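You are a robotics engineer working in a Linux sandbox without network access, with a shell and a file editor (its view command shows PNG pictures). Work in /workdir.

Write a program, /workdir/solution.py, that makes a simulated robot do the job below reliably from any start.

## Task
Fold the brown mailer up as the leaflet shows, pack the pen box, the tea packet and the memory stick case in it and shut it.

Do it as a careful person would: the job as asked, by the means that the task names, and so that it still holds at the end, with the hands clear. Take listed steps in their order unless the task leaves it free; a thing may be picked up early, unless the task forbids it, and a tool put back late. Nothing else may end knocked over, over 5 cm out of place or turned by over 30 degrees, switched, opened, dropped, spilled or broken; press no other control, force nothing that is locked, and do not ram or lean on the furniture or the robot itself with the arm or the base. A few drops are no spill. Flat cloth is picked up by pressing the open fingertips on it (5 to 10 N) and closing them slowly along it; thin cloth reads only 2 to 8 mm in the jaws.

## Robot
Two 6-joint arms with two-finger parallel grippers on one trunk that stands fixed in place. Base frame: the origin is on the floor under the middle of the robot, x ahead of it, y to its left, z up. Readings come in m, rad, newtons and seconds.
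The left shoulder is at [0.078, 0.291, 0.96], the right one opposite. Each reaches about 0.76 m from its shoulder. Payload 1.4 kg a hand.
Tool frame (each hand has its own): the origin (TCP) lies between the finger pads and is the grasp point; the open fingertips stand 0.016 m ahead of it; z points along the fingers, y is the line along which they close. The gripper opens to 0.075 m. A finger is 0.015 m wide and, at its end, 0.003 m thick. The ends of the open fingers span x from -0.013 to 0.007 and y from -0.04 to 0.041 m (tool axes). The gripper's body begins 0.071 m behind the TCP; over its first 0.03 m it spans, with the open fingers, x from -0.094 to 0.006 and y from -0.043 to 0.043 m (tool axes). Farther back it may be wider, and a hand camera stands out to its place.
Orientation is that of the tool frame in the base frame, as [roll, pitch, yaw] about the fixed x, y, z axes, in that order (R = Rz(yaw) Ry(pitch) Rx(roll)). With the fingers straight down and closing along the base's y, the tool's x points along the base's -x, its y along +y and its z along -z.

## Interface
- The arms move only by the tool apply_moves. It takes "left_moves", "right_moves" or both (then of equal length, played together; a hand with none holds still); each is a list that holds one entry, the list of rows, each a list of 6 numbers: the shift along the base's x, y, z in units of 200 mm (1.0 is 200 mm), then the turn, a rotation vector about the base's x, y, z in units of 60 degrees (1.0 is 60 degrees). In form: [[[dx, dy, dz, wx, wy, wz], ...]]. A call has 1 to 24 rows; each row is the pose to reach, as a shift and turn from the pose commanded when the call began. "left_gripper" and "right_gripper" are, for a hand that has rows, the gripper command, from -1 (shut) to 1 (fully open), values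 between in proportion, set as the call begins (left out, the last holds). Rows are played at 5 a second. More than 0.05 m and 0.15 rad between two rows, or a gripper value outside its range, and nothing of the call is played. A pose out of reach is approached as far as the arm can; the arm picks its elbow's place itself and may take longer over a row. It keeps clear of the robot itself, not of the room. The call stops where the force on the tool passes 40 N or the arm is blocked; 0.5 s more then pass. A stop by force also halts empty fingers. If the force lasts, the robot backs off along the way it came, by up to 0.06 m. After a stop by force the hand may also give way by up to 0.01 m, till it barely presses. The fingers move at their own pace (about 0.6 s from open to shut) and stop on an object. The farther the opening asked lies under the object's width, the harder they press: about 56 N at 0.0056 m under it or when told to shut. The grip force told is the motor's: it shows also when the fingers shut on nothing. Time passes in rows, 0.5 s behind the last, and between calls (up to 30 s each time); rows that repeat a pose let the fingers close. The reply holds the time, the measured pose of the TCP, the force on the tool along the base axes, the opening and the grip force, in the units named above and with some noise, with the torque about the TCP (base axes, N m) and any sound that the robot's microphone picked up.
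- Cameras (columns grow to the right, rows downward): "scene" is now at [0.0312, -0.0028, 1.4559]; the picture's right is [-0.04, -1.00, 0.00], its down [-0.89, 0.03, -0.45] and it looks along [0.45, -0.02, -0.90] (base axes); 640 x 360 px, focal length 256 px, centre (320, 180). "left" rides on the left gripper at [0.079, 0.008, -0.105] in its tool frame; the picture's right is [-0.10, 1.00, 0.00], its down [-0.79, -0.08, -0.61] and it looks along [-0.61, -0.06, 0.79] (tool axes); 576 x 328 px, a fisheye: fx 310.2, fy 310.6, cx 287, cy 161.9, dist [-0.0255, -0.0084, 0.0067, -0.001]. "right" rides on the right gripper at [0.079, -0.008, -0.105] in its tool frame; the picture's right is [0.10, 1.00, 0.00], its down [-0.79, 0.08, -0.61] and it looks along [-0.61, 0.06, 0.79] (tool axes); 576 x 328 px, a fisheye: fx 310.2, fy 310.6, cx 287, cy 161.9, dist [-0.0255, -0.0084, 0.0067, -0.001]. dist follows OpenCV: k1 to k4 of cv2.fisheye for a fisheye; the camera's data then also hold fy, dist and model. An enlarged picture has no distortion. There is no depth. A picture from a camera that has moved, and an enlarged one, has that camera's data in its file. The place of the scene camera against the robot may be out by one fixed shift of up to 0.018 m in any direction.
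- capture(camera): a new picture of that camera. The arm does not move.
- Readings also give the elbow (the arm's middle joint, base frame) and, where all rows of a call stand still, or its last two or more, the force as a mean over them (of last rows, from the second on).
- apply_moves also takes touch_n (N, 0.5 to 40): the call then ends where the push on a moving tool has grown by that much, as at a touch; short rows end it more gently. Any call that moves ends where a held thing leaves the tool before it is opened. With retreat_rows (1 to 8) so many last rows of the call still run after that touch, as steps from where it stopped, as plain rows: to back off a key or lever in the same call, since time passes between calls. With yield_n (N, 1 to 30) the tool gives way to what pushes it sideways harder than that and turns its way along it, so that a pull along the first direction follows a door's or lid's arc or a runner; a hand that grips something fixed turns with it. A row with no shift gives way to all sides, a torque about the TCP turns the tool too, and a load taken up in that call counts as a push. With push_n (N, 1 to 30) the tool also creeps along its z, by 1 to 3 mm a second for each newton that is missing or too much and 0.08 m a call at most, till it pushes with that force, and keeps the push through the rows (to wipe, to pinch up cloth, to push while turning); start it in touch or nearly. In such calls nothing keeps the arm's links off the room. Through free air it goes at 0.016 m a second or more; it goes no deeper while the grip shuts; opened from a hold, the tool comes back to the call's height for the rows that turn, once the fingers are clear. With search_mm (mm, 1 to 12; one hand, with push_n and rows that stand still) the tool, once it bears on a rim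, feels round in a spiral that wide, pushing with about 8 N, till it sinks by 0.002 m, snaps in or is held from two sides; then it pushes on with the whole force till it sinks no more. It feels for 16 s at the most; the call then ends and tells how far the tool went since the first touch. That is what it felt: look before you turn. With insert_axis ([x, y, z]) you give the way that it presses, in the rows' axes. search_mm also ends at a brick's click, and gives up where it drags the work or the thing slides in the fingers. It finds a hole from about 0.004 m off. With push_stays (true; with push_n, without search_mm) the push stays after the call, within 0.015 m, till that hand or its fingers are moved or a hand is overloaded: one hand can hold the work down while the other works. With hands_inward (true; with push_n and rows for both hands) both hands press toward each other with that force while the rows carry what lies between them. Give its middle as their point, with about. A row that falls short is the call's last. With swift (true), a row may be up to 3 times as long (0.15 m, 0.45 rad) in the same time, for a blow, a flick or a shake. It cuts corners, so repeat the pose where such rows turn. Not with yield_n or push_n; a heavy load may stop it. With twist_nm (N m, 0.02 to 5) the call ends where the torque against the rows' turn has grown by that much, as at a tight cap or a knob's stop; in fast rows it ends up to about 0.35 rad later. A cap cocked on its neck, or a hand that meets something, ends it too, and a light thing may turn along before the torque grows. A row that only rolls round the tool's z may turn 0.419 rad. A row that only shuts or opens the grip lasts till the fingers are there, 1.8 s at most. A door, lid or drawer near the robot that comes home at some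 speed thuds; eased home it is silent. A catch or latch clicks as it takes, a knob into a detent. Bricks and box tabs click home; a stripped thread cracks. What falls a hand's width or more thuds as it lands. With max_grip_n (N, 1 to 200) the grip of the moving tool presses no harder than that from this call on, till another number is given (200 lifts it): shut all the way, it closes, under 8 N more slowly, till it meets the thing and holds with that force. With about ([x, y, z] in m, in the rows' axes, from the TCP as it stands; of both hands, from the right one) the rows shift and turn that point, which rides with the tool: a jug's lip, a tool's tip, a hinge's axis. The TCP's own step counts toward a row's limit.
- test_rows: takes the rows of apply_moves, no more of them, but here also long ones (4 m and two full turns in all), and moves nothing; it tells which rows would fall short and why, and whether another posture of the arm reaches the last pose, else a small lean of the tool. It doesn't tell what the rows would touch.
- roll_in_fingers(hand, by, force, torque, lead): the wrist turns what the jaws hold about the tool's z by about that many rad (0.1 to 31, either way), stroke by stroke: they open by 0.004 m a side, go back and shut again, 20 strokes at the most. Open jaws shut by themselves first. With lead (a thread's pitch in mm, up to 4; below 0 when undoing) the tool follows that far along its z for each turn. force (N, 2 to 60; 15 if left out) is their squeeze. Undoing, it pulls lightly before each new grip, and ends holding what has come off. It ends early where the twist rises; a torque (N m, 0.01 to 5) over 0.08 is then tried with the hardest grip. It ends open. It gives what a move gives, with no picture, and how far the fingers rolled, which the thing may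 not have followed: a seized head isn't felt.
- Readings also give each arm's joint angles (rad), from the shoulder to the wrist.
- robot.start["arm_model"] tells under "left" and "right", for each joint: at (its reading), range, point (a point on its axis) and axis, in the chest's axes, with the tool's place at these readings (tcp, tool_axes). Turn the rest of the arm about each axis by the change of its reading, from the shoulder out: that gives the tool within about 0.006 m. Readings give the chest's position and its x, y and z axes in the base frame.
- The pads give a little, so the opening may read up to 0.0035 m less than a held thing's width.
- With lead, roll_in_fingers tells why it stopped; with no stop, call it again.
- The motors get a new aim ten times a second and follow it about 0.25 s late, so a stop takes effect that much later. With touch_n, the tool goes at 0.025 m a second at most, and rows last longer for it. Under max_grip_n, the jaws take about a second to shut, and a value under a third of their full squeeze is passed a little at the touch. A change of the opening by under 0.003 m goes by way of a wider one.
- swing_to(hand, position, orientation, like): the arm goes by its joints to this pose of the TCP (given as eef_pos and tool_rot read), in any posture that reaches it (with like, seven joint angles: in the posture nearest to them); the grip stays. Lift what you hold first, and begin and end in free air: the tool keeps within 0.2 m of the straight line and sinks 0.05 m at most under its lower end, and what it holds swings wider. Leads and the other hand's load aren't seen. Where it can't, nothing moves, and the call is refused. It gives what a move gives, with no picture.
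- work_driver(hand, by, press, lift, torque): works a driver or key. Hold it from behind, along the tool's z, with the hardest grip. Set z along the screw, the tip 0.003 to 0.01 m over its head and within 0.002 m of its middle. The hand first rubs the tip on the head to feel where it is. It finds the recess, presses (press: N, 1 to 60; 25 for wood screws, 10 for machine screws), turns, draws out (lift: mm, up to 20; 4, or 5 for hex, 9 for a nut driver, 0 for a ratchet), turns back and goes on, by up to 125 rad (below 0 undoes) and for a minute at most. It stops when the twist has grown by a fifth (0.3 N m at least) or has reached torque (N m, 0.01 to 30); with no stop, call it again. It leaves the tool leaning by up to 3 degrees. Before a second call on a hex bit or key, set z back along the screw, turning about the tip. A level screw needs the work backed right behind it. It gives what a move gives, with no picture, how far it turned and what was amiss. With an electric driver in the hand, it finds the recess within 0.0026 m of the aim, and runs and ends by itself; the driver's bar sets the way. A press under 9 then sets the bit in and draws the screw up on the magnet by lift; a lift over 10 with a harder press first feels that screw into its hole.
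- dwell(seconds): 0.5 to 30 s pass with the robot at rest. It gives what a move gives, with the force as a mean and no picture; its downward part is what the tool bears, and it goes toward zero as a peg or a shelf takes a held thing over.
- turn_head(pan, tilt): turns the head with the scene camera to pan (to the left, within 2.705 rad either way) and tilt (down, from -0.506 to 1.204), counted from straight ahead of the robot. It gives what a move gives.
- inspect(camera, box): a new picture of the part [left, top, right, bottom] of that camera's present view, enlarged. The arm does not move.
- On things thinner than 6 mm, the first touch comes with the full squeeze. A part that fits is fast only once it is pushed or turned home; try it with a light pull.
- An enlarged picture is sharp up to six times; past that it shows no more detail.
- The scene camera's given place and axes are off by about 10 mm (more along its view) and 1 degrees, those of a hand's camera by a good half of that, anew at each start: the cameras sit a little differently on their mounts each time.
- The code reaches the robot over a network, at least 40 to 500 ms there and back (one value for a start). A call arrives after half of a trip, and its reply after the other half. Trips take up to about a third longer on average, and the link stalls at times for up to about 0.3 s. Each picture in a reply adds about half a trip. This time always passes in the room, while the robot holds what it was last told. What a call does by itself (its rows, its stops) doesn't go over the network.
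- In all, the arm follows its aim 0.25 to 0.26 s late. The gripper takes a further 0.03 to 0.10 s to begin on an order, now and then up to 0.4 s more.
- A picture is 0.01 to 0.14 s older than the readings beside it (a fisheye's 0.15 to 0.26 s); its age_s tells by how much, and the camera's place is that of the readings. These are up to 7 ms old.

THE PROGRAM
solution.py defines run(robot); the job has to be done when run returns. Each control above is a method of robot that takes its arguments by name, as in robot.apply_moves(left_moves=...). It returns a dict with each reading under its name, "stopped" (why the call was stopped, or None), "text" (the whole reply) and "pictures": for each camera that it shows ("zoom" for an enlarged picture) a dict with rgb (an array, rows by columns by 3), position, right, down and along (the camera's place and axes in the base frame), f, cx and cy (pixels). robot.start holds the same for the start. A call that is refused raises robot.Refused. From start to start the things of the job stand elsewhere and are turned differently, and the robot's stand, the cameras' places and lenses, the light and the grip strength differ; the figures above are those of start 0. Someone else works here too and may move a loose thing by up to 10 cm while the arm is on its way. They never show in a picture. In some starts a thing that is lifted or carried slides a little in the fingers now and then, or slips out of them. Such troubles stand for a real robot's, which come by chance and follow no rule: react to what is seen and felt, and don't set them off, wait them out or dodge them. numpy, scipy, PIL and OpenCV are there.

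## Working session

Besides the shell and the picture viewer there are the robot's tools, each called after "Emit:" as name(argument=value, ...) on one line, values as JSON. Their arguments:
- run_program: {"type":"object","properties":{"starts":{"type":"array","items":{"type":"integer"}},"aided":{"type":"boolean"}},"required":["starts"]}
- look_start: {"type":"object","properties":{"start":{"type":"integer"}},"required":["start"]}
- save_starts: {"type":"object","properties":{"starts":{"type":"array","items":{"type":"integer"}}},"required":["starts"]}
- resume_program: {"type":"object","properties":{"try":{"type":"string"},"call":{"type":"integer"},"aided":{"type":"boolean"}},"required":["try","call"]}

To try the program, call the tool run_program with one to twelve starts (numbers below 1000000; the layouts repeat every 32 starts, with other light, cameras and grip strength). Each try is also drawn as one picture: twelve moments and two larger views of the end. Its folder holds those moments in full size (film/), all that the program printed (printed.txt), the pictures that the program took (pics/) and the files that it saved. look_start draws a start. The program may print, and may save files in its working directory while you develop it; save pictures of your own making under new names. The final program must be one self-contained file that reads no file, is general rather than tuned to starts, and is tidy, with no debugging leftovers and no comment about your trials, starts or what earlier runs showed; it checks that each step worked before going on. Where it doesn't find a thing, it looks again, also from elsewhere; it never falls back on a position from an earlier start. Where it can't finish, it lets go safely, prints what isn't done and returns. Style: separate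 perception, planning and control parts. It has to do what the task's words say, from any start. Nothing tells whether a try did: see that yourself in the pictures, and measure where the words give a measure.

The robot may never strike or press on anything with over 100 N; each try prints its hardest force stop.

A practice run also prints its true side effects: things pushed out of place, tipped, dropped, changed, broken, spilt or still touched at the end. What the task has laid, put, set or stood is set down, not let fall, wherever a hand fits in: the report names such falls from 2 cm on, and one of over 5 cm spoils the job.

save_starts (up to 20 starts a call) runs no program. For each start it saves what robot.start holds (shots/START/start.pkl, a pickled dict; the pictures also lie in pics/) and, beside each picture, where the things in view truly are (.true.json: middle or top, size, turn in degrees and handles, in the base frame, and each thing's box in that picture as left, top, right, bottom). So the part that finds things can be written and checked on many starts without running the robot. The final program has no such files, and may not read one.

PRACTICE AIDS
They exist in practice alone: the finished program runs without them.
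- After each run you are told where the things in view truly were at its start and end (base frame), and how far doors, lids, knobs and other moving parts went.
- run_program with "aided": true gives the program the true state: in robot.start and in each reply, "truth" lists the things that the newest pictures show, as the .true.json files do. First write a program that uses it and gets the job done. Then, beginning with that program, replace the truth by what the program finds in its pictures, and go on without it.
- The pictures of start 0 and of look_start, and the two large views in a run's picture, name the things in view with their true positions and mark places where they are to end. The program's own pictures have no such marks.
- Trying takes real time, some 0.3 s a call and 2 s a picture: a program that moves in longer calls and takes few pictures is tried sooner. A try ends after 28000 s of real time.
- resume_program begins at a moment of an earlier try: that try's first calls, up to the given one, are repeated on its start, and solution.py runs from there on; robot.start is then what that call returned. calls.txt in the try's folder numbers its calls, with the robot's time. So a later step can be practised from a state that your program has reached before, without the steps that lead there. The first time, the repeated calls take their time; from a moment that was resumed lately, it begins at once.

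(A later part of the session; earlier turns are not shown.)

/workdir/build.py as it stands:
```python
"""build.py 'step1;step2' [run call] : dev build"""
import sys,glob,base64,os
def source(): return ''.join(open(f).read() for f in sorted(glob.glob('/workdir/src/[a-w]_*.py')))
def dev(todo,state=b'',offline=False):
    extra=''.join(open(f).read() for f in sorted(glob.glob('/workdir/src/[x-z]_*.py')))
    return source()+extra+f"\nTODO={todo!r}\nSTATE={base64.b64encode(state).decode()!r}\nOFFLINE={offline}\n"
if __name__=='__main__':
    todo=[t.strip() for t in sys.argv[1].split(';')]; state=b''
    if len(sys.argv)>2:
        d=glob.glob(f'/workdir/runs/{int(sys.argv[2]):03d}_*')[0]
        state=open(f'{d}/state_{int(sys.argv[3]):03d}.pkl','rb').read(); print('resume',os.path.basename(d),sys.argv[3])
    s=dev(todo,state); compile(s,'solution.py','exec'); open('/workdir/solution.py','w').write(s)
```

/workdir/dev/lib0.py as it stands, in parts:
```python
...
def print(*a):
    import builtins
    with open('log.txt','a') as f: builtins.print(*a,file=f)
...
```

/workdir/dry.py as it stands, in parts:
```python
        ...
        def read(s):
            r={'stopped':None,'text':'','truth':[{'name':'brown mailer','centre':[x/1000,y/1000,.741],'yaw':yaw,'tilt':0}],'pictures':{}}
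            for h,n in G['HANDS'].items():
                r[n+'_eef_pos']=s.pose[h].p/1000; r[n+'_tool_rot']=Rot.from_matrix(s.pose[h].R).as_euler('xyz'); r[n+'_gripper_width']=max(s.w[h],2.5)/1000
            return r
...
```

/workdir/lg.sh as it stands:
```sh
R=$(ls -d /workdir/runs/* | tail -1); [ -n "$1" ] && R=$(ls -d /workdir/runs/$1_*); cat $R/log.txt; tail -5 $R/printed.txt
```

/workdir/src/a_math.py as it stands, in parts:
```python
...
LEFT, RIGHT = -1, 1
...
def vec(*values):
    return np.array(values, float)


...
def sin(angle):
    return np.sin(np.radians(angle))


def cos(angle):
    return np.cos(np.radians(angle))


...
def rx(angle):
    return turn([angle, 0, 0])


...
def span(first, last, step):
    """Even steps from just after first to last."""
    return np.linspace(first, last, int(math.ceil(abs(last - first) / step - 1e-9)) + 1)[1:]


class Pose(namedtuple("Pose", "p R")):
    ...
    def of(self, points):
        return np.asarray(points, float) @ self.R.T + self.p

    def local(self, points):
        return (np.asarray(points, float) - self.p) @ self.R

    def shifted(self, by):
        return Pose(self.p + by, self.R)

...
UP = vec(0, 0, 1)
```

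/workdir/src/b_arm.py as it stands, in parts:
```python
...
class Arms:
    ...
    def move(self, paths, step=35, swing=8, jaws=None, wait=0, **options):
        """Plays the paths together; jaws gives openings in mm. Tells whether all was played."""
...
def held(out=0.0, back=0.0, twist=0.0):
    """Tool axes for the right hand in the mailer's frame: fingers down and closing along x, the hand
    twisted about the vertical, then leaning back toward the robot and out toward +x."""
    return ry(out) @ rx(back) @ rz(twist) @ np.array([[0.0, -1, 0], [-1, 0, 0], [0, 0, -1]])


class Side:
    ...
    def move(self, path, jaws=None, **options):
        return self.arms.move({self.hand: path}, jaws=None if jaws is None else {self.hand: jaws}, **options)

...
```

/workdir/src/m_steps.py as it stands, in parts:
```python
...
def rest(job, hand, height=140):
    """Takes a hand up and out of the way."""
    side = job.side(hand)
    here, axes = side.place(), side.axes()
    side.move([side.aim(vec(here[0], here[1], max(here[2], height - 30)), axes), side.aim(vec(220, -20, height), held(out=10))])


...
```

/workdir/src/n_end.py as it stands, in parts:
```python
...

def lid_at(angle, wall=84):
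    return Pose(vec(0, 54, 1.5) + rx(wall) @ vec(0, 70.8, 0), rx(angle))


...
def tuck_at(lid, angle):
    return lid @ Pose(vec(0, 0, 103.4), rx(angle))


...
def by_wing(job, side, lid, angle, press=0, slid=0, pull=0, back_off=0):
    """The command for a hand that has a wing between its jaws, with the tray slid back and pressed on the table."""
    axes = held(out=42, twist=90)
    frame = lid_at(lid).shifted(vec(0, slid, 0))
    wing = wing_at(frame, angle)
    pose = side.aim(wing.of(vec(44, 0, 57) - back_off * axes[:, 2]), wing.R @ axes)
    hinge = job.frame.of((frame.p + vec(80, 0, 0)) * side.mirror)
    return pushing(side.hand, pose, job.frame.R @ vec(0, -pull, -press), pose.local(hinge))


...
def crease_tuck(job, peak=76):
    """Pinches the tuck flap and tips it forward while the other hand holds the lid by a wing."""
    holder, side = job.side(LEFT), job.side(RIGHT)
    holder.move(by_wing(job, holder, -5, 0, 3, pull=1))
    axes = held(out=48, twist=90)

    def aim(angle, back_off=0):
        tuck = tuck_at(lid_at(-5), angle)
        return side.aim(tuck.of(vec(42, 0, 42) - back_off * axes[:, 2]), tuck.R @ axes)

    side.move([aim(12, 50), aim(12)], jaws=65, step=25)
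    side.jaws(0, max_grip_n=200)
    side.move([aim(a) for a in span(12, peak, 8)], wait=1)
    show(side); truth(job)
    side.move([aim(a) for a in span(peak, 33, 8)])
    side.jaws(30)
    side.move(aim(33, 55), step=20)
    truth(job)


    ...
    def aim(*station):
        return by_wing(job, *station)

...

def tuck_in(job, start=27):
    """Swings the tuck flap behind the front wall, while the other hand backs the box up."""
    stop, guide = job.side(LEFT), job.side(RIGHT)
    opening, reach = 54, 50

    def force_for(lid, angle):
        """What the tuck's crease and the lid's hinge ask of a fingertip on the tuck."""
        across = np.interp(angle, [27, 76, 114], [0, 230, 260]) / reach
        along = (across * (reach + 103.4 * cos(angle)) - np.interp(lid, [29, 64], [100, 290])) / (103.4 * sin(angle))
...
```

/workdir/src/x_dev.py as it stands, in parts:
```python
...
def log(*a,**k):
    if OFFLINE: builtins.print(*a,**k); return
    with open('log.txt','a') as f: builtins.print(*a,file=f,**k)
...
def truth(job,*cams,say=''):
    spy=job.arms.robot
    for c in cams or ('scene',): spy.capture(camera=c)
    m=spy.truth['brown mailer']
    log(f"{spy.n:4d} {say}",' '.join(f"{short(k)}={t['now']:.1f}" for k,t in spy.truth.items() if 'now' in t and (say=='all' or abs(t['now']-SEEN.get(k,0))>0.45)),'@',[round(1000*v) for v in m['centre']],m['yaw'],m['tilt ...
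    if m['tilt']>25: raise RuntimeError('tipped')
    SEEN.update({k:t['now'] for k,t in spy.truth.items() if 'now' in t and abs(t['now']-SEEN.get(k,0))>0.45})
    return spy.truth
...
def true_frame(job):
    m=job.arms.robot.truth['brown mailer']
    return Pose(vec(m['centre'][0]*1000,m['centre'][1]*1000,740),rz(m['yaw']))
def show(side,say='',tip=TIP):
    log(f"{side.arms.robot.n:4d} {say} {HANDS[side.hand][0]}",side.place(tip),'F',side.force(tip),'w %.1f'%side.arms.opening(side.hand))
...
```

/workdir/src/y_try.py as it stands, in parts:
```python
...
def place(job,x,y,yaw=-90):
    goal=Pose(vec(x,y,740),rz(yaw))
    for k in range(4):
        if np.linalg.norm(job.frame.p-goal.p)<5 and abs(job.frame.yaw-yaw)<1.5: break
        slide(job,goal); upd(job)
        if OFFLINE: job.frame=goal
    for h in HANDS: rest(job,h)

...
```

```bash
cd /workdir && cat src/y_try.py dry.py mont.py && ls dev runs | tr '\n' ' ' && sh lg.sh 052 && ls runs/052_start9 runs/052_start9/pics | head -40
```

```text
def setup(job):
    job.frame=true_frame(job)
    job.arms.robot.turn_head(pan=0.2,tilt=1.15)
def upd(job,*c):
    truth(job,*c); job.frame=true_frame(job)
def place(job,x,y,yaw=-90):
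    goal=Pose(vec(x,y,740),rz(yaw))
    for k in range(4):
        if np.linalg.norm(job.frame.p-goal.p)<5 and abs(job.frame.yaw-yaw)<1.5: break
        slide(job,goal); upd(job)
        if OFFLINE: job.frame=goal
    for h in HANDS: rest(job,h)

def tabs(job,hand):
    side=job.side(hand)
    def rep(say):
        t=truth_quiet(job,HANDS[hand]); n=HANDS[hand]
        log(job.arms.robot.n,say,*['%.1f'%t[n+k]['now'] for k in(' outer wall',' wall top',' inner wall') if n+k in t],'w %.1f'%job.arms.opening(hand),'g',job.arms.reading[n+'_grasp_force'],side.place(),side.force())
    at=lambda f=None,out=0: side.aim(vec(92.4,0,24),held(out=out,back=30),f)
    side.move(at(),jaws=0,wait=6,max_grip_n=200); rep('full')
    side.move(at(),jaws=0,wait=3); rep('full')
    for g in (20,10,5):
        side.move(at(),jaws=0,wait=8,max_grip_n=g); rep(('g',g))
    side.move(at(vec(0,0,-15)),step=8,wait=2); rep('down')
    side.move(at(vec(0,0,-15),-5),step=8,wait=2); rep('tilt')
    side.move(at(),step=10); rep('back')
    side.jaws(30,max_grip_n=200); rep('open')
def truth_quiet(job,*cams):
    for c in cams: job.arms.robot.capture(camera=c)
    return job.arms.robot.truth
def pack_all(job):
    for level,(name,width) in enumerate((('pen box',42),('tea packet',52),('memory stick case',40))):
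        t=job.arms.robot.truth.get(name,{'centre':[.45,-.28],'yaw':-60})
        pack(job,Pose(vec(t['centre'][0]*1000,t['centre'][1]*1000,740),rz(t['yaw'])),width,level)
        upd(job,'scene'); t=job.arms.robot.truth.get(name)
        if t: log(name,job.frame.local(vec(*t['centre'])*1000),wrap(t['yaw']-job.frame.yaw,180))
    rest(job,RIGHT,190)
def push_tuck(job,t0):
    guide=job.side(RIGHT)
    def steer(lid, angle, force=0, lift=0, along=0):
        tuck = tuck_at(lid_at(lid, 85), angle)
        return guide.aim(tuck.of(vec(20, 3 + lift, 54)), held(out=22, back=np.interp(lid+angle, [60, 150], [-5, 35]), twist=65), -force * tuck.R[:, 1]-along*tuck.R[:,2])
    rest(job,LEFT,190)
    guide.move([guide.aim(vec(150,-30,270),held(out=22,twist=65)),steer(t0,0,0,30)],jaws=0,step=25)
    for st in (((t0,0),(t0+3,6)),((t0+5,15),),((t0+6,28),),((t0+7,40),(t0+8,55)),((t0+9,70),)):
        guide.move([steer(t,a,np.interp(a,[0,13,70],[0,3,4]),0,1.5) for t,a in st],step=8); show(guide); truth(job)
    guide.move([steer(t0+9,40,0,10),steer(t0+9,20,0,30)],step=12); truth(job)
"""dry.py 'step;step' [x y yaw]: offline reach and clearance check"""
import sys; sys.path.insert(0,'/workdir/dev')
import numpy as np, build, geom
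from scipy.spatial.transform import Rotation as Rot
def dry(todo,x=380,y=80,yaw=-90,verbose=False):
    G={}; exec(build.dev(todo,offline=True),G)
    Pose=G['Pose']; real=G['pushing']; extra={}
    G['pushing']=lambda hand,pose,force,tip=G['TIP']: (extra.__setitem__(hand,force),pose)[1]
    G['exerted']=lambda hand,*a: extra.get(hand,np.zeros(3))
    class Fake:
        Refused=RuntimeError
        def __init__(s):
            s.pose={-1:Pose(np.array([250,400,950.]),G['DOWN']),1:Pose(np.array([250,-400,950.]),G['DOWN'])}; s.w={-1:75,1:75}; s.start=s.read(); s.rows=[]
        def read(s):
            r={'stopped':None,'text':'','truth':[{'name':'brown mailer','centre':[x/1000,y/1000,.741],'yaw':yaw,'tilt':0}],'pictures':{}}
            for h,n in G['HANDS'].items():
                r[n+'_eef_pos']=s.pose[h].p/1000; r[n+'_tool_rot']=Rot.from_matrix(s.pose[h].R).as_euler('xyz'); r[n+'_gripper_width']=max(s.w[h],2.5)/1000
            return r
        def capture(s,**k): return s.read()
        turn_head=dwell=inspect=capture
        def apply_moves(s,**k):
            p0=dict(s.pose); N=max(len(k[n+'_moves'][0]) for n in ('left','right') if n+'_moves' in k)
            for h,n in G['HANDS'].items():
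                if n+'_gripper' in k: s.w[h]=(k[n+'_gripper']+1)*37.5
            for i in range(N):
                for h,n in G['HANDS'].items():
                    if n+'_moves' in k:
                        r=np.array(k[n+'_moves'][0][i]); s.pose[h]=Pose(p0[h].p+r[:3]*200,G['turn'](r[3:]*60)@p0[h].R)
                s.rows.append((dict(s.pose),dict(s.w),sys._getframe(2).f_back.f_lineno,where()))
            return s.read()
    def where():
        f=sys._getframe(2); out=[]
        while f:
            if f.f_code.co_name not in('move','call','jaws','run','dry','<module>','apply_moves'): out.append(f'{f.f_code.co_name}:{f.f_lineno-f.f_code.co_firstlineno}')
            f=f.f_back
        return '<'.join(out[:3])
    fake=Fake(); G['log']=(print if verbose else lambda *a,**k: print(*a,**k) if 'File' in str(a) else None); G['run'](fake)
    res={}
    for k,(P,w,ln,wh) in enumerate(fake.rows):
        e=res.setdefault(wh,dict(m=9,gap=999,ax=999,plate=999,table=999))
        for h in P:
            q,m=G['joints_for'](h,P[h])
            if m<e['m']: e['m']=m; e['j']=G['HANDS'][h][0]+(str(1+int(np.argmin(np.minimum(q-G['JOINT_LOW'],G['JOINT_HIGH']-q)))) if abs(m-np.minimum(q-G['JOINT_LOW'],G['JOINT_HIGH']-q).min())<1e-9 else 'reach')
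        if k%2: continue
        A={h:geom.arm_parts(G['HANDS'][h],P[h].p/1000,P[h].R,w[h]) for h in P}
        if np.linalg.norm(P[1].p-P[-1].p)<350:
            g=geom.gap({a:b[::3] for a,b in A[1].items()},{a:b[::3] for a,b in A[-1].items()})
            if g[0]*1000<e['gap']: e['gap']=g[0]*1000; e['parts']=g[1:]
        ax={h:P[h].of([[-44,0,-t] for t in np.linspace(114,204,5)]) for h in P}
        e['ax']=min(e['ax'],np.linalg.norm(ax[1][:,None]-ax[-1][None],axis=2).min())
        for h in P:
            for n,v in A[h].items():
                if n[0]!='f' or n=='fore': e['table']=min(e['table'],v[:,2].min()*1000-740)
                d=np.hypot(np.maximum(v[:,0]-.15,0),np.maximum(abs(v[:,2]-.88)-.02,0)).min()*1000
                if n not in('fore',): e['plate']=min(e['plate'],d)
    for wh,e in res.items():
        bad=e['m']<0.15 or e['gap']<20 or e['ax']<145 or e['plate']<30 or e['table']<15
        if bad or verbose: print(f"{'**' if bad else '  '}{wh:50s} margin {e['m']:.2f} {e['j']} gap {e['gap']:.0f} {e.get('parts','')} axes {e['ax']:.0f} plate {e['plate']:.0f} table {e['table']:.0f}")
    return fake,G
if __name__=='__main__':
    todo=[t.strip() for t in sys.argv[1].split(';')]
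    poses=[tuple(map(float,a.split(','))) for a in sys.argv[2:] if a!='-v'] or [(370,80,-90),(420,50,-90)]
    for p in poses: print('POSE',p); dry(todo,*p,verbose='-v' in sys.argv)
import sys
from PIL import Image, ImageDraw
def mont(files,out,cols=3,scale=1.0,labels=None):
    ims=[Image.open(f).convert('RGB') if isinstance(f,str) else f for f in files]
    w=max(int(i.width*scale) for i in ims);h=max(int(i.height*scale) for i in ims)
    rows=(len(ims)+cols-1)//cols
    M=Image.new('RGB',(w*cols,h*rows))
    for k,i in enumerate(ims):
        i=i.resize((int(i.width*scale),int(i.height*scale)),Image.LANCZOS)
        d=ImageDraw.Draw(i)
        d.text((3,3),labels[k] if labels else (files[k][-30:] if isinstance(files[k],str) else str(k)),fill=(255,255,0))
        M.paste(i,((k%cols)*w,(k//cols)*h))
    M.save(out)
if __name__=='__main__':
    mont(sys.argv[4:],sys.argv[1],int(sys.argv[2]),float(sys.argv[3]))
dev: e1.py e10.py e11.py e12.py e13.py e14.py e15.py e2.py e3.py e4.py e5.py e6.py e7.py e8.py e9.py fitclear.py fitclear2.py fitk.py geom.py kin0.py lay.py lib0.py reach_items.py rect.py t1.py t_ik.py tuckgap.py  runs: 003_start0 004_start1 005_start1 006_start9 007_start9 008_start9 009_start9 010_start9 011_start9 012_start30 013_start30 014_start30 015_start19 016_start9 017_start9 018_start9 019_start9 020_start29 021_start29 022_start29 023_start29 024_start30 025_start29 026_start30 027_start29 028_start9 029_start9 030_start9 031_start9 032_start9 033_start9 034_start9 035_start9 036_start9 037_start9 038_start9 039_start9 040_start9 041_start9 042_start9 043_start9 044_start9 045_start9 046_start9 047_start9 048_start9 049_start9 050_start9 051_start9 052_start9 == take_wing(job,LEFT)
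 319  l [131.2  67.9 130.8] F [-0.8 -0.1 -0.8] w 2.2
   state 319
== crease_tuck(job)
 323  r [ 41.6  31.2 193.5] F [-0.8  1.  -0.6] w 2.3
 324  Rfe=89.5 FW=90.2 Riw=97.3 Row=89.7 Rwt=82.1 Rbe=89.9 Lfe=89.8 BW=82.6 Low=89.7 Lwt=78.8 Lbe=89.5 Liw=100.5 Rw=1.1 lid=5.4 Lw=-1.7 tuck flap=73.3 @ [381, 43, 743] -97.0 2
 328  lid=3.1 Lw=-0.8 tuck flap=31.3 @ [380, 44, 742] -98.0 
   state 328
== take_wing(job,RIGHT)
 330  r [129.1  68.7 132.1] F [-0.7  0.1 -1.2] w 2.0
   state 330
== wings_in(job)
 331  l [130.7  90.6  98.6] F [-0.9  1.6 -3.6] w 2.2
 331  r [130.1  89.6  95.1] F [-0.4  0.4 -2.7] w 2.0
 332  Riw=96.5 Rwt=82.8 Lwt=81.0 Liw=98.4 Rw=1.7 lid=73.3 @ [467, 30, 742] -97.0 
 333  l [132.8  92.7 130.4] F [-0.6 -2.  -4. ] w 2.2
 333  r [128.4  96.9 131.4] F [ 0.5 -3.1 -3.1] w 2.0
 334  Rw=3.5 lid=15.7 Lw=-2.1 @ [427, 37, 741] -95.0 
 335  l [ 70.3  22.7 131.2] F [ 1.6  1.  -7. ] w 3.0
 335  r [ 85.   33.1 128.5] F [-0.3 -5.7 -2.7] w 2.0
 336  Rw=102.1 lid=17.4 Lw=83.5 tuck flap=27.8 @ [404, 28, 747] -91.0 3
 337  l [ 71.2   7.7 104.2] F [ 1.6  0.1 -3.4] w 2.2
 337  r [ 83.7  11.3 104.3] F [-0.5 -2.1 -3.4] w 1.7
 338  Rw=100.1 lid=36.0 Lw=88.2 @ [404, 28, 741] -93.0 
 339  l [ 81.2   6.9 101.4] F [ 0.6 -0.6  0.6] w 12.5
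 339  r [ 86.3   8.4 103.5] F [-0.8  0.  -0.8] w 12.4
 340  Rw=88.7 lid=36.5 Lw=87.2 @ [404, 32, 741] -96.0 
 341  l [ 82.9 -17.2 110.2] F [ 0.5 -4.7  2.9] w 12.5
 341  r [ 83.5 -18.8 108.5] F [ 0.7 -1.9  1.4] w 12.3
 343  Rw=87.2 @ [402, 36, 741] -95.0 
   state 343
== upd(job)
 344   @ [402, 36, 741] -95.0 
   state 344
== tuck_in(job)
 345  l [-18.1  80.4  42.5] F [-0.3 -0.4 -0.1] w 0.1
 347  lid=37.7 @ [400, 36, 741] -94.0 
 348  l [-18.7  75.8  40.8] F [-0.1 -0.6  0.1] w 0.1
 348  r [  2.9 -44.3 158. ] F [ 0.6  0.6 -0.6] w 54.2
 349  Rw=88.2 lid=49.4 Lw=88.2 tuck flap=47.3 @ [400, 36, 741] -94.0 
 350  l [-19.1  72.2  41. ] F [-0.4 -2.  -0.3] w 0.1
 350  r [  4.  -48.  128.8] F [ 0.8  2.4 -1.2] w 54.3
 351  lid=58.8 tuck flap=64.5 @ [401, 36, 741] -94.0 
 352  l [-19.   72.2  40.7] F [-0.4 -2.1 -0.2] w 0.1
 352  r [  4.2 -47.3 108.3] F [-0.5  4.6 -3.1] w 54.4
 353  lid=65.2 tuck flap=78.7 @ [401, 36, 741] -94.0 
 354  l [-18.3  73.9  41.3] F [-0.5 -2.9 -0.3] w 0.1
 354  r [  5.5 -39.8  96.4] F [-1.9  6.6 -5.8] w 54.5
 355  Rw=88.7 lid=68.7 tuck flap=89.4 @ [404, 35, 741] -92.0 
 356  l [-18.   76.4  42.2] F [-0.6 -3.6 -0.4] w 0.1
 356  r [  4.1 -42.3  85.2] F [-3.9  9.3 -9. ] w 54.5
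 357  FW=91.1 lid=75.6 Lw=88.8 tuck flap=82.1 @ [407, 36, 741] -92.0 
 358  l [-18.   83.6  42.5] F [ 0.  -5.2  0.4] w 0.1
 358  r [ -0.4 -39.2  81.6] F [ -5.5  11.5 -11.9] w 54.2
 359  BW=83.7 lid=76.6 tuck flap=81.0 @ [414, 38, 741] -94.0 
 361  BW=84.3 lid=81.1 tuck flap=69.7 @ [414, 38, 741] -94.0 
 363  lid=64.7 tuck flap=46.9 @ [413, 38, 741] -93.0 
   state 365
== upd(job)
 366  lid=63.6 @ [412, 38, 741] -93.0 
   state 366
== press_lid(job)
 369  r [ 27.1 -45.3  32.7] F [ 0.2  0.8 -1.3] w 0.0
 370  BW=83.8 lid=86.1 tuck flap=60.6 @ [457, 35, 741] -95.0 
 372  lid=64.9 tuck flap=46.9 @ [490, 39, 741] -103.0 
   state 373
== job.arms.robot.dwell(seconds=10)
   state 374
== upd(job)
 375   @ [490, 39, 741] -103.0 
   state 375
runs/052_start9:
calls.txt
film
film.png
log.txt
pics
printed.txt
rec.pkl
solution.py
state_319.pkl
state_328.pkl
state_330.pkl
state_343.pkl
state_344.pkl
state_365.pkl
state_366.pkl
state_373.pkl
state_374.pkl
state_375.pkl

runs/052_start9/pics:
364_scene.json
364_scene.png
371_scene.json
371_scene.png
375_scene.json
375_scene.png
379_scene.json
379_scene.png
381_scene.json
381_scene.png
383_scene.json
383_scene.png
385_scene.json
385_scene.png
387_scene.json
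387_scene.png
390_scene.json
390_scene.png
391_scene.json
```

View /workdir/start0/pics/000_scene.png

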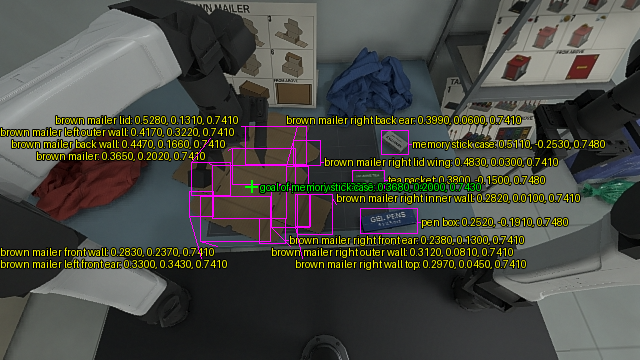

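```bash
cd /workdir && python3 - <<'E'
import re
s=open('src/n_end.py').read()
s=s.replace("def lid_at(angle, wall=84)","def lid_at(angle, wall=83)")
s=s.replace("axes = held(out=42, twist=90)\n    frame = lid_at(lid)","axes = held(out=48, twist=90)\n    frame = lid_at(lid)").replace("wing.of(vec(44, 0, 57)","wing.of(vec(46, 0, 57)")
i=s.index("def tuck_in")
s=s[:i]+'''def tuck_in(job, start=29):
    """Swings the tuck flap behind the front wall, while the other hand backs the box up."""
    stop, guide = job.side(LEFT), job.side(RIGHT)
    opening, reach = 54, 53
    tip = vec(0, opening / 2 + 1, 16)

    def force_for(lid, angle):
        """What the tuck's crease and the lid's hinge ask of a fingertip on the tuck."""
        across = np.interp(angle, [27, 76, 114], [0, 230, 260]) / reach
        along = (across * (reach + 103.4 * cos(angle)) - np.interp(lid, [29, 64], [100, 290])) / (103.4 * sin(angle))
        return tuck_at(lid_at(lid), angle).R @ vec(0, -across, -np.clip(along, -0.5 * across, 0.5 * across))

    def steer(lid, angle, lift=0, force=1):
        axes = rx(np.interp(angle, [27, 90, 114], [12, 40, 27]) + max(lid - 46, 0) * 0.6) @ held(out=28, twist=90)
        point = tuck_at(lid_at(lid), angle).of(vec(0, np.interp(angle, [50, 100], [6, 2.5]) + lift, reach))
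        return guide.aim(point, axes, None if lift else force * force_for(lid, angle), tip)

    def back_up(force=0, aside=0, lift=0):
        return stop.aim(vec(-20 + aside, 74, 42 + lift), held(out=50, back=-4, twist=90), vec(0, -force, 0))

    stop.move([back_up(0, 170, 70), back_up(0, 100, 50).shifted(job.frame.R @ vec(0, 20, 0)), back_up().shifted(job.frame.R @ vec(0, 15, 0)), back_up()], jaws=0, step=25)
    show(stop)
    guide.move([steer(start, 27, 30).shifted(job.frame.R @ vec(130, 0, 0)), steer(start, 27, 30), steer(start, 27, 8)], jaws=opening, step=25)
    truth(job)
    for stations in (((31, 28), (42, 42), (45, 55)), ((45, 66), (44, 76)), ((43, 86), (43, 96)), ((43, 106), (43, 114)), ((48, 114), (53, 112)), ((57, 108), (58, 105))):
        job.arms.move({LEFT: [back_up(max(force_for(*station)[1] - 1, 0)) for station in stations],
                       RIGHT: [steer(*station) for station in stations]}, step=7)
        show(stop); show(guide, tip=tip); truth(job)
    here, axes = guide.place(tip), guide.axes()
    job.arms.move({LEFT: back_up(), RIGHT: guide.aim(here + vec(0, -30, 0), axes, None, tip)}, step=7)
    show(guide, tip=tip); truth(job)
    guide.move(guide.aim(here + vec(0, -30, 0) - 60 * axes[:, 2], axes, None, tip), jaws=75, step=15)
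    truth(job)
    stop.move([back_up().shifted(job.frame.R @ vec(0, 15, 0)), back_up(0, 100, 60).shifted(job.frame.R @ vec(0, 20, 0))], step=20)
    rest(job, LEFT, 190)


def press_lid(job, start=58):
    side = job.side(RIGHT)

    def press(lid, force=0, lift=0):
        frame = lid_at(lid)
        return side.aim(frame.of(vec(0, 4 + lift, 84)), held(out=15, back=10, twist=60), -force * UP)

    side.move([press(start, 0, 55), press(start, 0, 15)], jaws=0, step=20)
    for first, last in ((start, 70), (70, 80), (80, 90)):
        side.move([press(t, np.interp(t, [start, 80, 90], [3, 5, 10])) for t in span(first, last, 5)], step=6, wait=1)
        show(side); truth(job)
    side.move([press(90, 0, 5), press(90, 0, 60)], step=10)
    truth(job)
    rest(job, RIGHT, 190)
'''
open('src/n_end.py','w').write(s)
E
cat >> src/y_try.py <<'E'
def stack(job):
    for n in ('pen box','tea packet','memory stick case'):
        t=job.arms.robot.truth.get(n)
        if t: log(n,true_frame(job).local(vec(*t['centre'])*1000),t['yaw'],t['tilt'])
E
python3 dry.py 'setup(job);take_wing(job,LEFT);crease_tuck(job);take_wing(job,RIGHT);wings_in(job);tuck_in(job);press_lid(job)' 385,40,-93
python3 build.py 'take_wing(job,LEFT);crease_tuck(job);take_wing(job,RIGHT);wings_in(job);upd(job);tuck_in(job);upd(job);press_lid(job);job.arms.robot.dwell(seconds=20);upd(job)' 47 317
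```

```text
POSE (385.0, 40.0, -93.0)
**both:2<wings_in:9                                  margin 0.53 l3 gap 60 ('rail', 'rail') axes 138 plate 68 table 110
**both:2<wings_in:11                                 margin 0.28 l4 gap 60 ('rail', 'rail') axes 138 plate 21 table 32
**both:2<wings_in:13                                 margin 0.21 l4 gap 71 ('rail', 'rail') axes 163 plate 18 table 32
**both:2<wings_in:15                                 margin 0.18 l3 gap 71 ('rail', 'rail') axes 163 plate 19 table 36
**wings_in:16                                        margin 0.18 l3 gap 102 ('rail', 'rail') axes 200 plate 27 table 59
resume 047_start9 317
```

Emit:
resume_program(try="047_start9", call=317, aided=true)

```text
start 9: the program ran to its end; ended at 596 s after 61 calls; force stops 0; side effects: none; picture: runs/053_start9/film.png
truly, at the start (base frame, m): brown mailer middle [0.386, 0.118, 0.741], turned -95.0 degrees; pen box middle [0.492, -0.293, 0.748], turned -81.0 degrees; brown mailer inside top [0.39, 0.118, 0.743], turned -95.0 degrees; tea packet middle [0.329, -0.28, 0.748], turned 95.0 degrees; memory stick case middle [0.601, -0.323, 0.748], turned 50.0 degrees; brown mailer right front ear middle [0.288, 0.01, 0.741], turned to -0.0 degrees (shut 90.0, open 0.0); brown mailer front wall middle [0.297, 0.126, 0.741], turned to 0.0 degrees (shut 90.0, open 0.0); brown mailer right inner wall middle [0.368, -0.089, 0.741], turned to 0.0 degrees (shut 90.0, open 0.0); brown mailer right outer wall middle [0.375, -0.013, 0.741], turned to -0.0 degrees (shut 90.0, open 0.0); brown mailer right wall top middle [0.372, -0.051, 0.741], turned to 0.0 degrees (shut 90.0, open 0.0); brown mailer right back ear middle [0.464, -0.005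, 0.741], turned to 0.0 degrees (shut 90.0, open 0.0); brown mailer left front ear middle [0.308, 0.242, 0.741], turned to -0.0 degrees (shut 90.0, open 0.0); brown mailer back wall middle [0.475, 0.111, 0.741], turned to -0.0 degrees (shut 90.0, open 0.0); brown mailer left outer wall middle [0.397, 0.249, 0.741], turned to -0.0 degrees (shut 90.0, open 0.0); brown mailer left wall top middle [0.4, 0.288, 0.741], turned to 0.0 degrees (shut 90.0, open 0.0); brown mailer left back ear middle [0.483, 0.227, 0.741], turned to 0.0 degrees (shut 90.0, open 0.0)
truly, at the end (base frame, m): brown mailer middle [0.381, 0.04, 0.741], turned -92.0 degrees; pen box middle [0.394, 0.032, 0.751], turned 89.0 degrees; brown mailer inside top [0.385, 0.04, 0.743], turned -92.0 degrees; tea packet middle [0.39, 0.035, 0.767], turned 87.0 degrees; memory stick case middle [0.424, 0.033, 0.763], turned 87.0 degrees; brown mailer right wall top middle [0.377, -0.053, 0.813], turned to 82.2 degrees (shut 90.0, open 0.0); brown mailer left wall top middle [0.385, 0.132, 0.813], turned to 79.6 degrees (shut 90.0, open 0.0); brown mailer right lid wing middle [0.383, -0.045, 0.804], turned to 88.8 degrees (shut 90.0, open 0.0); brown mailer left lid wing middle [0.39, 0.125, 0.804], turned to 88.8 degrees (shut 90.0, open 0.0); brown mailer right outer wall middle [0.377, -0.056, 0.777], turned to 89.6 degrees (shut 90.0, open 0.0); brown mailer left outer wall middle [0.385, 0.136, 0.777], turned to 89.7 degrees (shut 90.0, open 0.0); brown mailer right inner wall middle [0.378, -0.049, 0.778], turned to 97.1 degrees (shut 90.0, open 0.0); brown mailer right back ear middle [0.412, -0.054, 0.778], turned to 89.7 degrees (shut 90.0, open 0.0); brown mailer lid middle [0.394, 0.039, 0.829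], turned to 78.2 degrees (shut 90.0, open 0.0); brown mailer tuck flap middle [0.315, 0.042, 0.834], turned to 40.1 degrees (shut 90.0, open 0.0); brown mailer front wall middle [0.327, 0.042, 0.777], turned to 90.2 degrees (shut 90.0, open 0.0)
truly, parts that move: brown mailer right front ear turns from 90 (shut) to 0 (open) degrees: -0 at the start, -0 to -0 on the way, -0 at the end; brown mailer front wall turns from 90 (shut) to 0 (open) degrees: 0 at the start, 0 to 90.2 on the way, 90.2 at the end; brown mailer right inner wall turns from 90 (shut) to 0 (open) degrees: 0 at the start, 0 to 97.3 on the way, 97.1 at the end; brown mailer right outer wall turns from 90 (shut) to 0 (open) degrees: -0 at the start, -0 to 89.7 on the way, 89.6 at the end; brown mailer right wall top turns from 90 (shut) to 0 (open) degrees: 0 at the start, 0 to 82.3 on the way, 82.2 at the end; brown mailer right back ear turns from 90 (shut) to 0 (open) degrees: 0 at the start, 0 to 89.9 on the way, 89.7 at the end; brown mailer left front ear turns from 90 (shut) to 0 (open) degrees: -0 at the start, -0 to -0 on the way, -0 at the end; brown mailer back wall turns from 90 (shut) to 0 (open) degrees: -0 at the start, -0 to 82.8 on the way, 82.8 at the end
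```

```bash
cd /workdir && sh lg.sh
```

```text
== take_wing(job,LEFT)
 319  l [132.8  67.1 126.4] F [-0.3  0.2  0.3] w 2.1
   state 319
== crease_tuck(job)
 323  r [ 40.8  31.6 193.7] F [-1.   1.4 -0.8] w 2.3
 324  Rfe=89.5 FW=90.2 Riw=97.3 Row=89.7 Rwt=82.1 Rbe=89.9 Lfe=89.8 BW=82.6 Low=89.7 Lwt=78.8 Lbe=89.5 Liw=100.5 Rw=1.1 lid=5.2 Lw=-1.4 tuck flap=74.1 @ [381, 43, 744] -97.0 2
 328  lid=2.7 Lw=-0.8 tuck flap=32.0 @ [382, 44, 741] -97.0 
   state 328
== take_wing(job,RIGHT)
 330  r [131.2  69.3 131.6] F [-0.7  0.2 -1.2] w 2.1
   state 330
== wings_in(job)
 331  l [134.   91.6  96.5] F [-1.2  1.4 -3. ] w 2.3
 331  r [131.5  90.6  94.6] F [-0.2  0.3 -2.5] w 2.3
 332  Lwt=79.7 Liw=99.6 Rw=1.9 lid=75.5 @ [463, 34, 744] -96.0 3
 333  l [136.2  88.5 126.2] F [-0.9 -1.4 -3.5] w 2.2
 333  r [129.1  95.4 131.6] F [ 0.6 -2.4 -3.5] w 2.3
 334  Rw=4.4 lid=14.5 Lw=-2.8 @ [422, 39, 741] -94.0 
 335  l [ 72.4  21.1 124.2] F [ 1.7 -1.8 -3.5] w 2.1
 335  r [ 82.1  27.8 128.9] F [-0.4 -3.7 -4.2] w 2.3
 336  Rw=101.2 Lw=86.7 @ [404, 29, 743] -92.0 1
 337  l [72.8  6.  99.3] F [ 1.7 -0.9 -2.4] w 2.1
 337  r [ 81.9   9.9 102.6] F [-0.2 -2.1 -3.2] w 2.0
 338  Rw=100.4 lid=36.2 Lw=87.2 @ [404, 29, 741] -92.0 
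 339  l [81.6  5.4 97.8] F [ 0.5 -0.9  1.1] w 12.2
 339  r [ 85.6   7.1 102.2] F [-0.7  0.3 -0.7] w 12.1
 340  Rw=89.2 @ [403, 33, 741] -93.0 
 341  l [ 83.3 -19.9 105.9] F [ 0.1 -2.5  1.6] w 12.1
 341  r [ 83.2 -20.  105.2] F [ 0.5 -1.7  1.1] w 12.0
 343  Rw=87.2 @ [399, 42, 741] -94.0 
   state 343
== upd(job)
 344   @ [399, 42, 741] -94.0 
   state 344
== tuck_in(job)
 345  l [-17.8  78.5  43.5] F [-0.5 -0.4 -0.4] w 0.0
 347  lid=37.6 @ [396, 42, 741] -93.0 
 348  l [-18.7  72.5  39.9] F [-0.  -0.4  0.3] w 0.0
 348  r [  0.7 -61.7 139.1] F [ 0.5  0.9 -1.2] w 54.2
 349  Rw=88.4 lid=55.9 Lw=88.4 tuck flap=53.1 @ [396, 42, 741] -93.0 
 350  l [-19.1  71.8  40.9] F [-0.2 -2.2 -0. ] w 0.0
 350  r [  1.  -57.  121.1] F [ 0.3  3.1 -2.2] w 54.3
 351  lid=57.1 tuck flap=72.1 @ [396, 42, 741] -93.0 
 352  l [-18.9  70.8  41.3] F [-0.5 -2.  -0.4] w 0.0
 352  r [  2.8 -45.4 105.8] F [ 0.1  3.2 -2.1] w 54.3
 353  lid=58.1 tuck flap=92.0 @ [397, 41, 741] -91.0 
 354  l [-19.2  71.1  41.5] F [-0.3 -2.5 -0.3] w 0.0
 354  r [  4.7 -29.9  94.7] F [ 0.1  3.1 -1.7] w 54.4
 355  tuck flap=113.0 @ [397, 41, 741] -91.0 
 356  l [-19.4  70.7  41.5] F [-0.2 -2.8 -0.3] w 0.0
 356  r [  4.2 -25.5  85.8] F [-0.1  2.1 -2.1] w 54.3
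 357  lid=59.3 tuck flap=120.5 @ [397, 41, 741] -91.0 
 358  l [-19.4  68.   41. ] F [-0.4 -2.2 -0.4] w 0.0
 358  r [  3.6 -29.   82.1] F [ 0.3  0.7 -1.6] w 54.7
 359  lid=59.8 tuck flap=121.9 @ [396, 40, 741] -91.0 
 360  r [  2.2 -53.4  86. ] F [ 0.4 -1.4  0.3] w 54.1
 361  lid=61.2 tuck flap=114.1 @ [380, 41, 741] -94.0 
 363  lid=55.4 tuck flap=68.1 @ [383, 40, 741] -92.0 
   state 365
== upd(job)
 366   @ [383, 40, 741] -92.0 
   state 366
== press_lid(job)
 368  r [  0.4  -8.5 101. ] F [ 0.4 -1.4 -2.3] w 0.0
 369  Rw=88.9 lid=80.3 Lw=88.9 @ [382, 40, 741] -92.0 
 370  r [  0.  -11.8  90.7] F [ 0.  -1.3 -4.4] w 0.0
 371  lid=87.6 tuck flap=54.5 @ [382, 40, 741] -92.0 
 372  r [  0.2 -13.7  80.1] F [ -0.5  -0.8 -10.8] w 0.0
 373  lid=94.2 tuck flap=17.1 @ [382, 40, 741] -92.0 
 375  lid=78.2 tuck flap=40.1 @ [381, 40, 741] -92.0 
   state 376
== job.arms.robot.dwell(seconds=20)
   state 377
== upd(job)
 378   @ [381, 40, 741] -92.0 
   state 378
```

```bash
cd /workdir && python3 - <<'E'
s=open('src/n_end.py').read()
i=s.index("def tuck_in"); j=s.index("def press_lid")
s=s[:i]+'''def tuck_in(job, start=29):
    """Swings the tuck flap behind the front wall with one finger and takes the lid down with the other,
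    while the second hand backs the box up."""
    stop, guide = job.side(LEFT), job.side(RIGHT)
    opening, reach = 54, 42
    tip = vec(0, opening / 2 + 1, 16)

    def steer(lid, angle, tilt, force, lift=0):
        point = tuck_at(lid_at(lid), angle).of(vec(0, np.interp(angle, [50, 100], [6, 2.5]) + lift, reach))
        return guide.aim(point, held(out=28, back=tilt, twist=90), vec(0, *force), tip)

    def back_up(force=0, aside=0, behind=0, lift=0):
        return stop.aim(vec(-20 + aside, 73 + behind, 42 + lift), held(out=50, back=-4, twist=90), vec(0, -force, 0))

    stop.move([back_up(0, 170, 0, 70), back_up(0, 100, 20, 50), back_up(0, 0, 15), back_up()], jaws=0, step=25)
    show(stop)
    over = steer(start, 27, 12, (0, 0), 30)
    guide.move([over.shifted(job.frame.R @ vec(130, 0, 0)), over, steer(start, 27, 12, (0, 0), 8)], jaws=opening, step=25)
    truth(job)
    for stations in (((31, 28, 12, (0, -0.5)), (44, 42, 17, (0.5, -1)), (48, 55, 24, (1.5, -1.5))),
                     ((48, 66, 28, (3, -2)), (48, 76, 28, (4, -2.5))),
                     ((48, 86, 26, (4, -2.5)), (48, 96, 22, (4, -2))),
                     ((48, 108, 14, (4, -2)),), ((55, 108, 15, (2, -4)), (62, 108, 21, (2, -5))), ((69, 108, 28, (2, -5)),)):
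        job.arms.move({LEFT: [back_up(max(station[3][0] - 1, 0)) for station in stations],
                       RIGHT: [steer(*station) for station in stations]}, step=7)
        show(stop); show(guide, tip=tip); truth(job)
    here, axes = guide.place(), guide.axes()
    job.arms.move({LEFT: back_up(), RIGHT: guide.aim(here + vec(0, -6, 6), rx(-14) @ axes)}, jaws={RIGHT: 75}, step=12, swing=8)
    show(guide, tip=tip); truth(job)
    guide.move(guide.aim(here + vec(25, -20, 70), rx(-14) @ axes), step=15)
    truth(job)
    stop.move([back_up(0, 0, 15), back_up(0, 100, 20, 60)], step=20)
    rest(job, LEFT, 190)


'''+s[j:]
s=s.replace("rx(tilt)","rx(tilt)").replace("held(out=28, back=tilt, twist=90)","rx(tilt) @ held(out=28, twist=90)").replace("def press_lid(job, start=58)","def press_lid(job, start=64)")
open('src/n_end.py','w').write(s)
E
python3 build.py 'tuck_in(job);upd(job);press_lid(job);job.arms.robot.dwell(seconds=20);upd(job)' 53 344
```

```text
resume 053_start9 344
```

Emit:
resume_program(try="053_start9", call=344, aided=true)

```text
start 9: the program ran to its end; ended at 596 s after 34 calls; force stops 0; side effects: none; picture: runs/054_start9/film.png
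truly, at the start (base frame, m): brown mailer middle [0.386, 0.118, 0.741], turned -95.0 degrees; pen box middle [0.492, -0.293, 0.748], turned -81.0 degrees; brown mailer inside top [0.39, 0.118, 0.743], turned -95.0 degrees; tea packet middle [0.329, -0.28, 0.748], turned 95.0 degrees; memory stick case middle [0.601, -0.323, 0.748], turned 50.0 degrees; brown mailer right front ear middle [0.288, 0.01, 0.741], turned to -0.0 degrees (shut 90.0, open 0.0); brown mailer front wall middle [0.297, 0.126, 0.741], turned to 0.0 degrees (shut 90.0, open 0.0); brown mailer right inner wall middle [0.368, -0.089, 0.741], turned to 0.0 degrees (shut 90.0, open 0.0); brown mailer right outer wall middle [0.375, -0.013, 0.741], turned to -0.0 degrees (shut 90.0, open 0.0); brown mailer right wall top middle [0.372, -0.051, 0.741], turned to 0.0 degrees (shut 90.0, open 0.0); brown mailer right back ear middle [0.464, -0.005, 0.741], turned to 0.0 degrees (shut 90.0, open 0.0); brown mailer left front ear middle [0.308, 0.242, 0.741], turned to -0.0 degrees (shut 90.0, open 0.0); brown mailer back wall middle [0.475, 0.111, 0.741], turned to -0.0 degrees (shut 90.0, open 0.0); brown mailer left outer wall middle [0.397, 0.249, 0.741], turned to -0.0 degrees (shut 90.0, open 0.0); brown mailer left wall top middle [0.4, 0.288, 0.741], turned to 0.0 degrees (shut 90.0, open 0.0); brown mailer left back ear middle [0.483, 0.227, 0.741], turned to 0.0 degrees (shut 90.0, open 0.0)
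truly, at the end (base frame, m): brown mailer middle [0.394, 0.039, 0.741], turned -92.0 degrees; pen box middle [0.408, 0.031, 0.751], turned 89.0 degrees; brown mailer inside top [0.398, 0.039, 0.743], turned -92.0 degrees; tea packet middle [0.404, 0.035, 0.767], turned 88.0 degrees; memory stick case middle [0.438, 0.033, 0.763], turned 88.0 degrees; brown mailer right wall top middle [0.391, -0.053, 0.813], turned to 82.2 degrees (shut 90.0, open 0.0); brown mailer left wall top middle [0.397, 0.132, 0.813], turned to 79.4 degrees (shut 90.0, open 0.0); brown mailer right outer wall middle [0.39, -0.057, 0.777], turned to 89.6 degrees (shut 90.0, open 0.0); brown mailer left outer wall middle [0.397, 0.135, 0.777], turned to 89.6 degrees (shut 90.0, open 0.0); brown mailer right front ear middle [0.358, -0.052, 0.778], turned to 89.4 degrees (shut 90.0, open 0.0); brown mailer right inner wall middle [0.391, -0.05, 0.778], turned to 97.1 degrees (shut 90.0, open 0.0); brown mailer right lid wing middle [0.403, -0.046, 0.783], turned to 89.2 degrees (shut 90.0, open 0.0); brown mailer left lid wing middle [0.409, 0.124, 0.783], turned to 89.2 degrees (shut 90.0, open 0.0); brown mailer left inner wall middle [0.397, 0.128, 0.779], turned to 100.0 degrees (shut 90.0, open 0.0); brown mailer left front ear middle [0.364, 0.133, 0.778], turned to 89.5 degrees (shut 90.0, open 0.0); brown mailer right back ear middle [0.425, -0.054, 0.778], turned to 89.7 degrees (shut 90.0, open 0.0)
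truly, parts that move: brown mailer right front ear turns from 90 (shut) to 0 (open) degrees: -0 at the start, -0 to 89.4 on the way, 89.4 at the end; brown mailer front wall turns from 90 (shut) to 0 (open) degrees: 0 at the start, 0 to 90.2 on the way, 85 at the end; brown mailer right inner wall turns from 90 (shut) to 0 (open) degrees: 0 at the start, 0 to 97.3 on the way, 97.1 at the end; brown mailer right outer wall turns from 90 (shut) to 0 (open) degrees: -0 at the start, -0 to 89.7 on the way, 89.6 at the end; brown mailer right wall top turns from 90 (shut) to 0 (open) degrees: 0 at the start, 0 to 82.3 on the way, 82.2 at the end; brown mailer right back ear turns from 90 (shut) to 0 (open) degrees: 0 at the start, 0 to 89.9 on the way, 89.7 at the end; brown mailer left front ear turns from 90 (shut) to 0 (open) degrees: -0 at the start, -0 to 89.5 on the way, 89.5 at the end; brown mailer back wall turns from 90 (shut) to 0 (open) degrees: -0 at the start, -0 to 82.6 on the way, 82.6 at the end
```

```bash
cd /workdir && sh lg.sh
```

```text
== tuck_in(job)
 345  l [-18.   78.1  43.6] F [-0.5 -0.4 -0.4] w 0.0
 347  Rfe=89.5 FW=90.2 Riw=97.1 Row=89.6 Rwt=82.3 Rbe=89.8 Lfe=89.8 BW=82.6 Low=89.6 Lwt=79.7 Lbe=89.5 Liw=99.7 Rw=87.4 lid=37.8 Lw=87.4 tuck flap=32.0 @ [396, 42, 741] -92.0 
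 348  l [-17.1  72.4  40.2] F [-0.5 -0.4  0. ] w 0.0
 348  r [  1.5 -53.3 136.3] F [ 0.1  0.8 -0.9] w 54.1
 349  Rw=88.5 lid=59.1 Lw=88.4 tuck flap=50.8 @ [396, 42, 741] -92.0 
 350  l [-17.7  70.8  40.7] F [-0.7 -2.6 -0.2] w 0.0
 350  r [  2.4 -49.3 122.7] F [-0.9  4.2 -3.5] w 54.3
 351  lid=60.5 tuck flap=67.8 @ [397, 42, 741] -92.0 
 352  l [-17.6  70.6  40.5] F [-0.7 -2.5 -0.2] w 0.0
 352  r [  1.8 -41.9 109.3] F [-0.6  4.4 -2.8] w 54.2
 353  lid=62.4 tuck flap=88.2 @ [397, 42, 741] -92.0 
 354  l [-17.7  70.6  40.5] F [-0.6 -2.5 -0.2] w 0.0
 354  r [  2.1 -34.7 104.4] F [-0.7  4.3 -2.9] w 54.2
 355  tuck flap=100.8 @ [397, 42, 742] -92.0 
 356  l [-17.7  72.   41.7] F [-0.6 -0.8 -0.3] w 0.0
 356  r [  1.6 -36.6  77.1] F [ 0.3  1.2 -3.9] w 53.0
 357  lid=78.1 tuck flap=107.8 @ [397, 42, 741] -92.0 
 358  l [-17.7  72.3  41.7] F [-0.6 -0.8 -0.3] w 0.0
 358  r [  2.  -36.3  64.2] F [ 0.7  0.8 -3.3] w 54.6
 359  Rw=89.0 lid=85.9 Lw=89.0 tuck flap=105.6 @ [397, 42, 741] -92.0 
 360  r [  2.8 -45.4  76.4] F [ 0.  -0.1  0. ] w 75.0
 361  FW=85.0 lid=85.1 tuck flap=89.3 @ [394, 39, 741] -92.0 
 363   @ [394, 39, 741] -92.0 
   state 365
== upd(job)
 366   @ [394, 39, 741] -92.0 
   state 366
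== press_lid(job)
 368  r [  7.3 -19.6  94.7] F [-0.2 -0.  -1.5] w 0.0
 369  lid=86.5 tuck flap=88.6 @ [394, 39, 741] -92.0 
 370  r [  6.4 -22.1  81.6] F [-0.1 -0.4 -2.7] w 0.0
 371  lid=94.8 tuck flap=83.1 @ [394, 39, 741] -92.0 
 372  r [  6.7 -23.2  72. ] F [-0.6 -0.1 -9.5] w 0.0
 373  lid=100.0 tuck flap=78.7 @ [394, 39, 741] -92.0 
 375   @ [394, 39, 741] -92.0 
   state 376
== job.arms.robot.dwell(seconds=20)
   state 377
== upd(job)
 378   @ [394, 39, 741] -92.0 
   state 378
```

```bash
cd /workdir && ls runs/054_start9/film runs/054_start9/pics | tr '\n' ' ' | cut -c1-900; python3 -c "
from PIL import Image
i=Image.open('runs/054_start9/film.png'); print(i.size)"
```

```text
runs/054_start9/film: 00_492s.png 01_531s.png 02_539s.png 03_544s.png 04_547s.png 05_550s.png 06_553s.png 07_555s.png 08_565s.png 09_570s.png 10_573s.png 11_596s.png  runs/054_start9/pics: 393_scene.json 393_scene.png 396_scene.json 396_scene.png 398_scene.json 398_scene.png 400_scene.json 400_scene.png 402_scene.json 402_scene.png 404_scene.json 404_scene.png 406_scene.json 406_scene.png 408_scene.json 408_scene.png 410_scene.json 410_scene.png 412_scene.json 412_scene.png 415_scene.json 415_scene.png 418_scene.json 418_scene.png 420_scene.json 420_scene.png 422_scene.json 422_scene.png 424_scene.json 424_scene.png 427_scene.json 427_scene.png 
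(1280, 1000)
```

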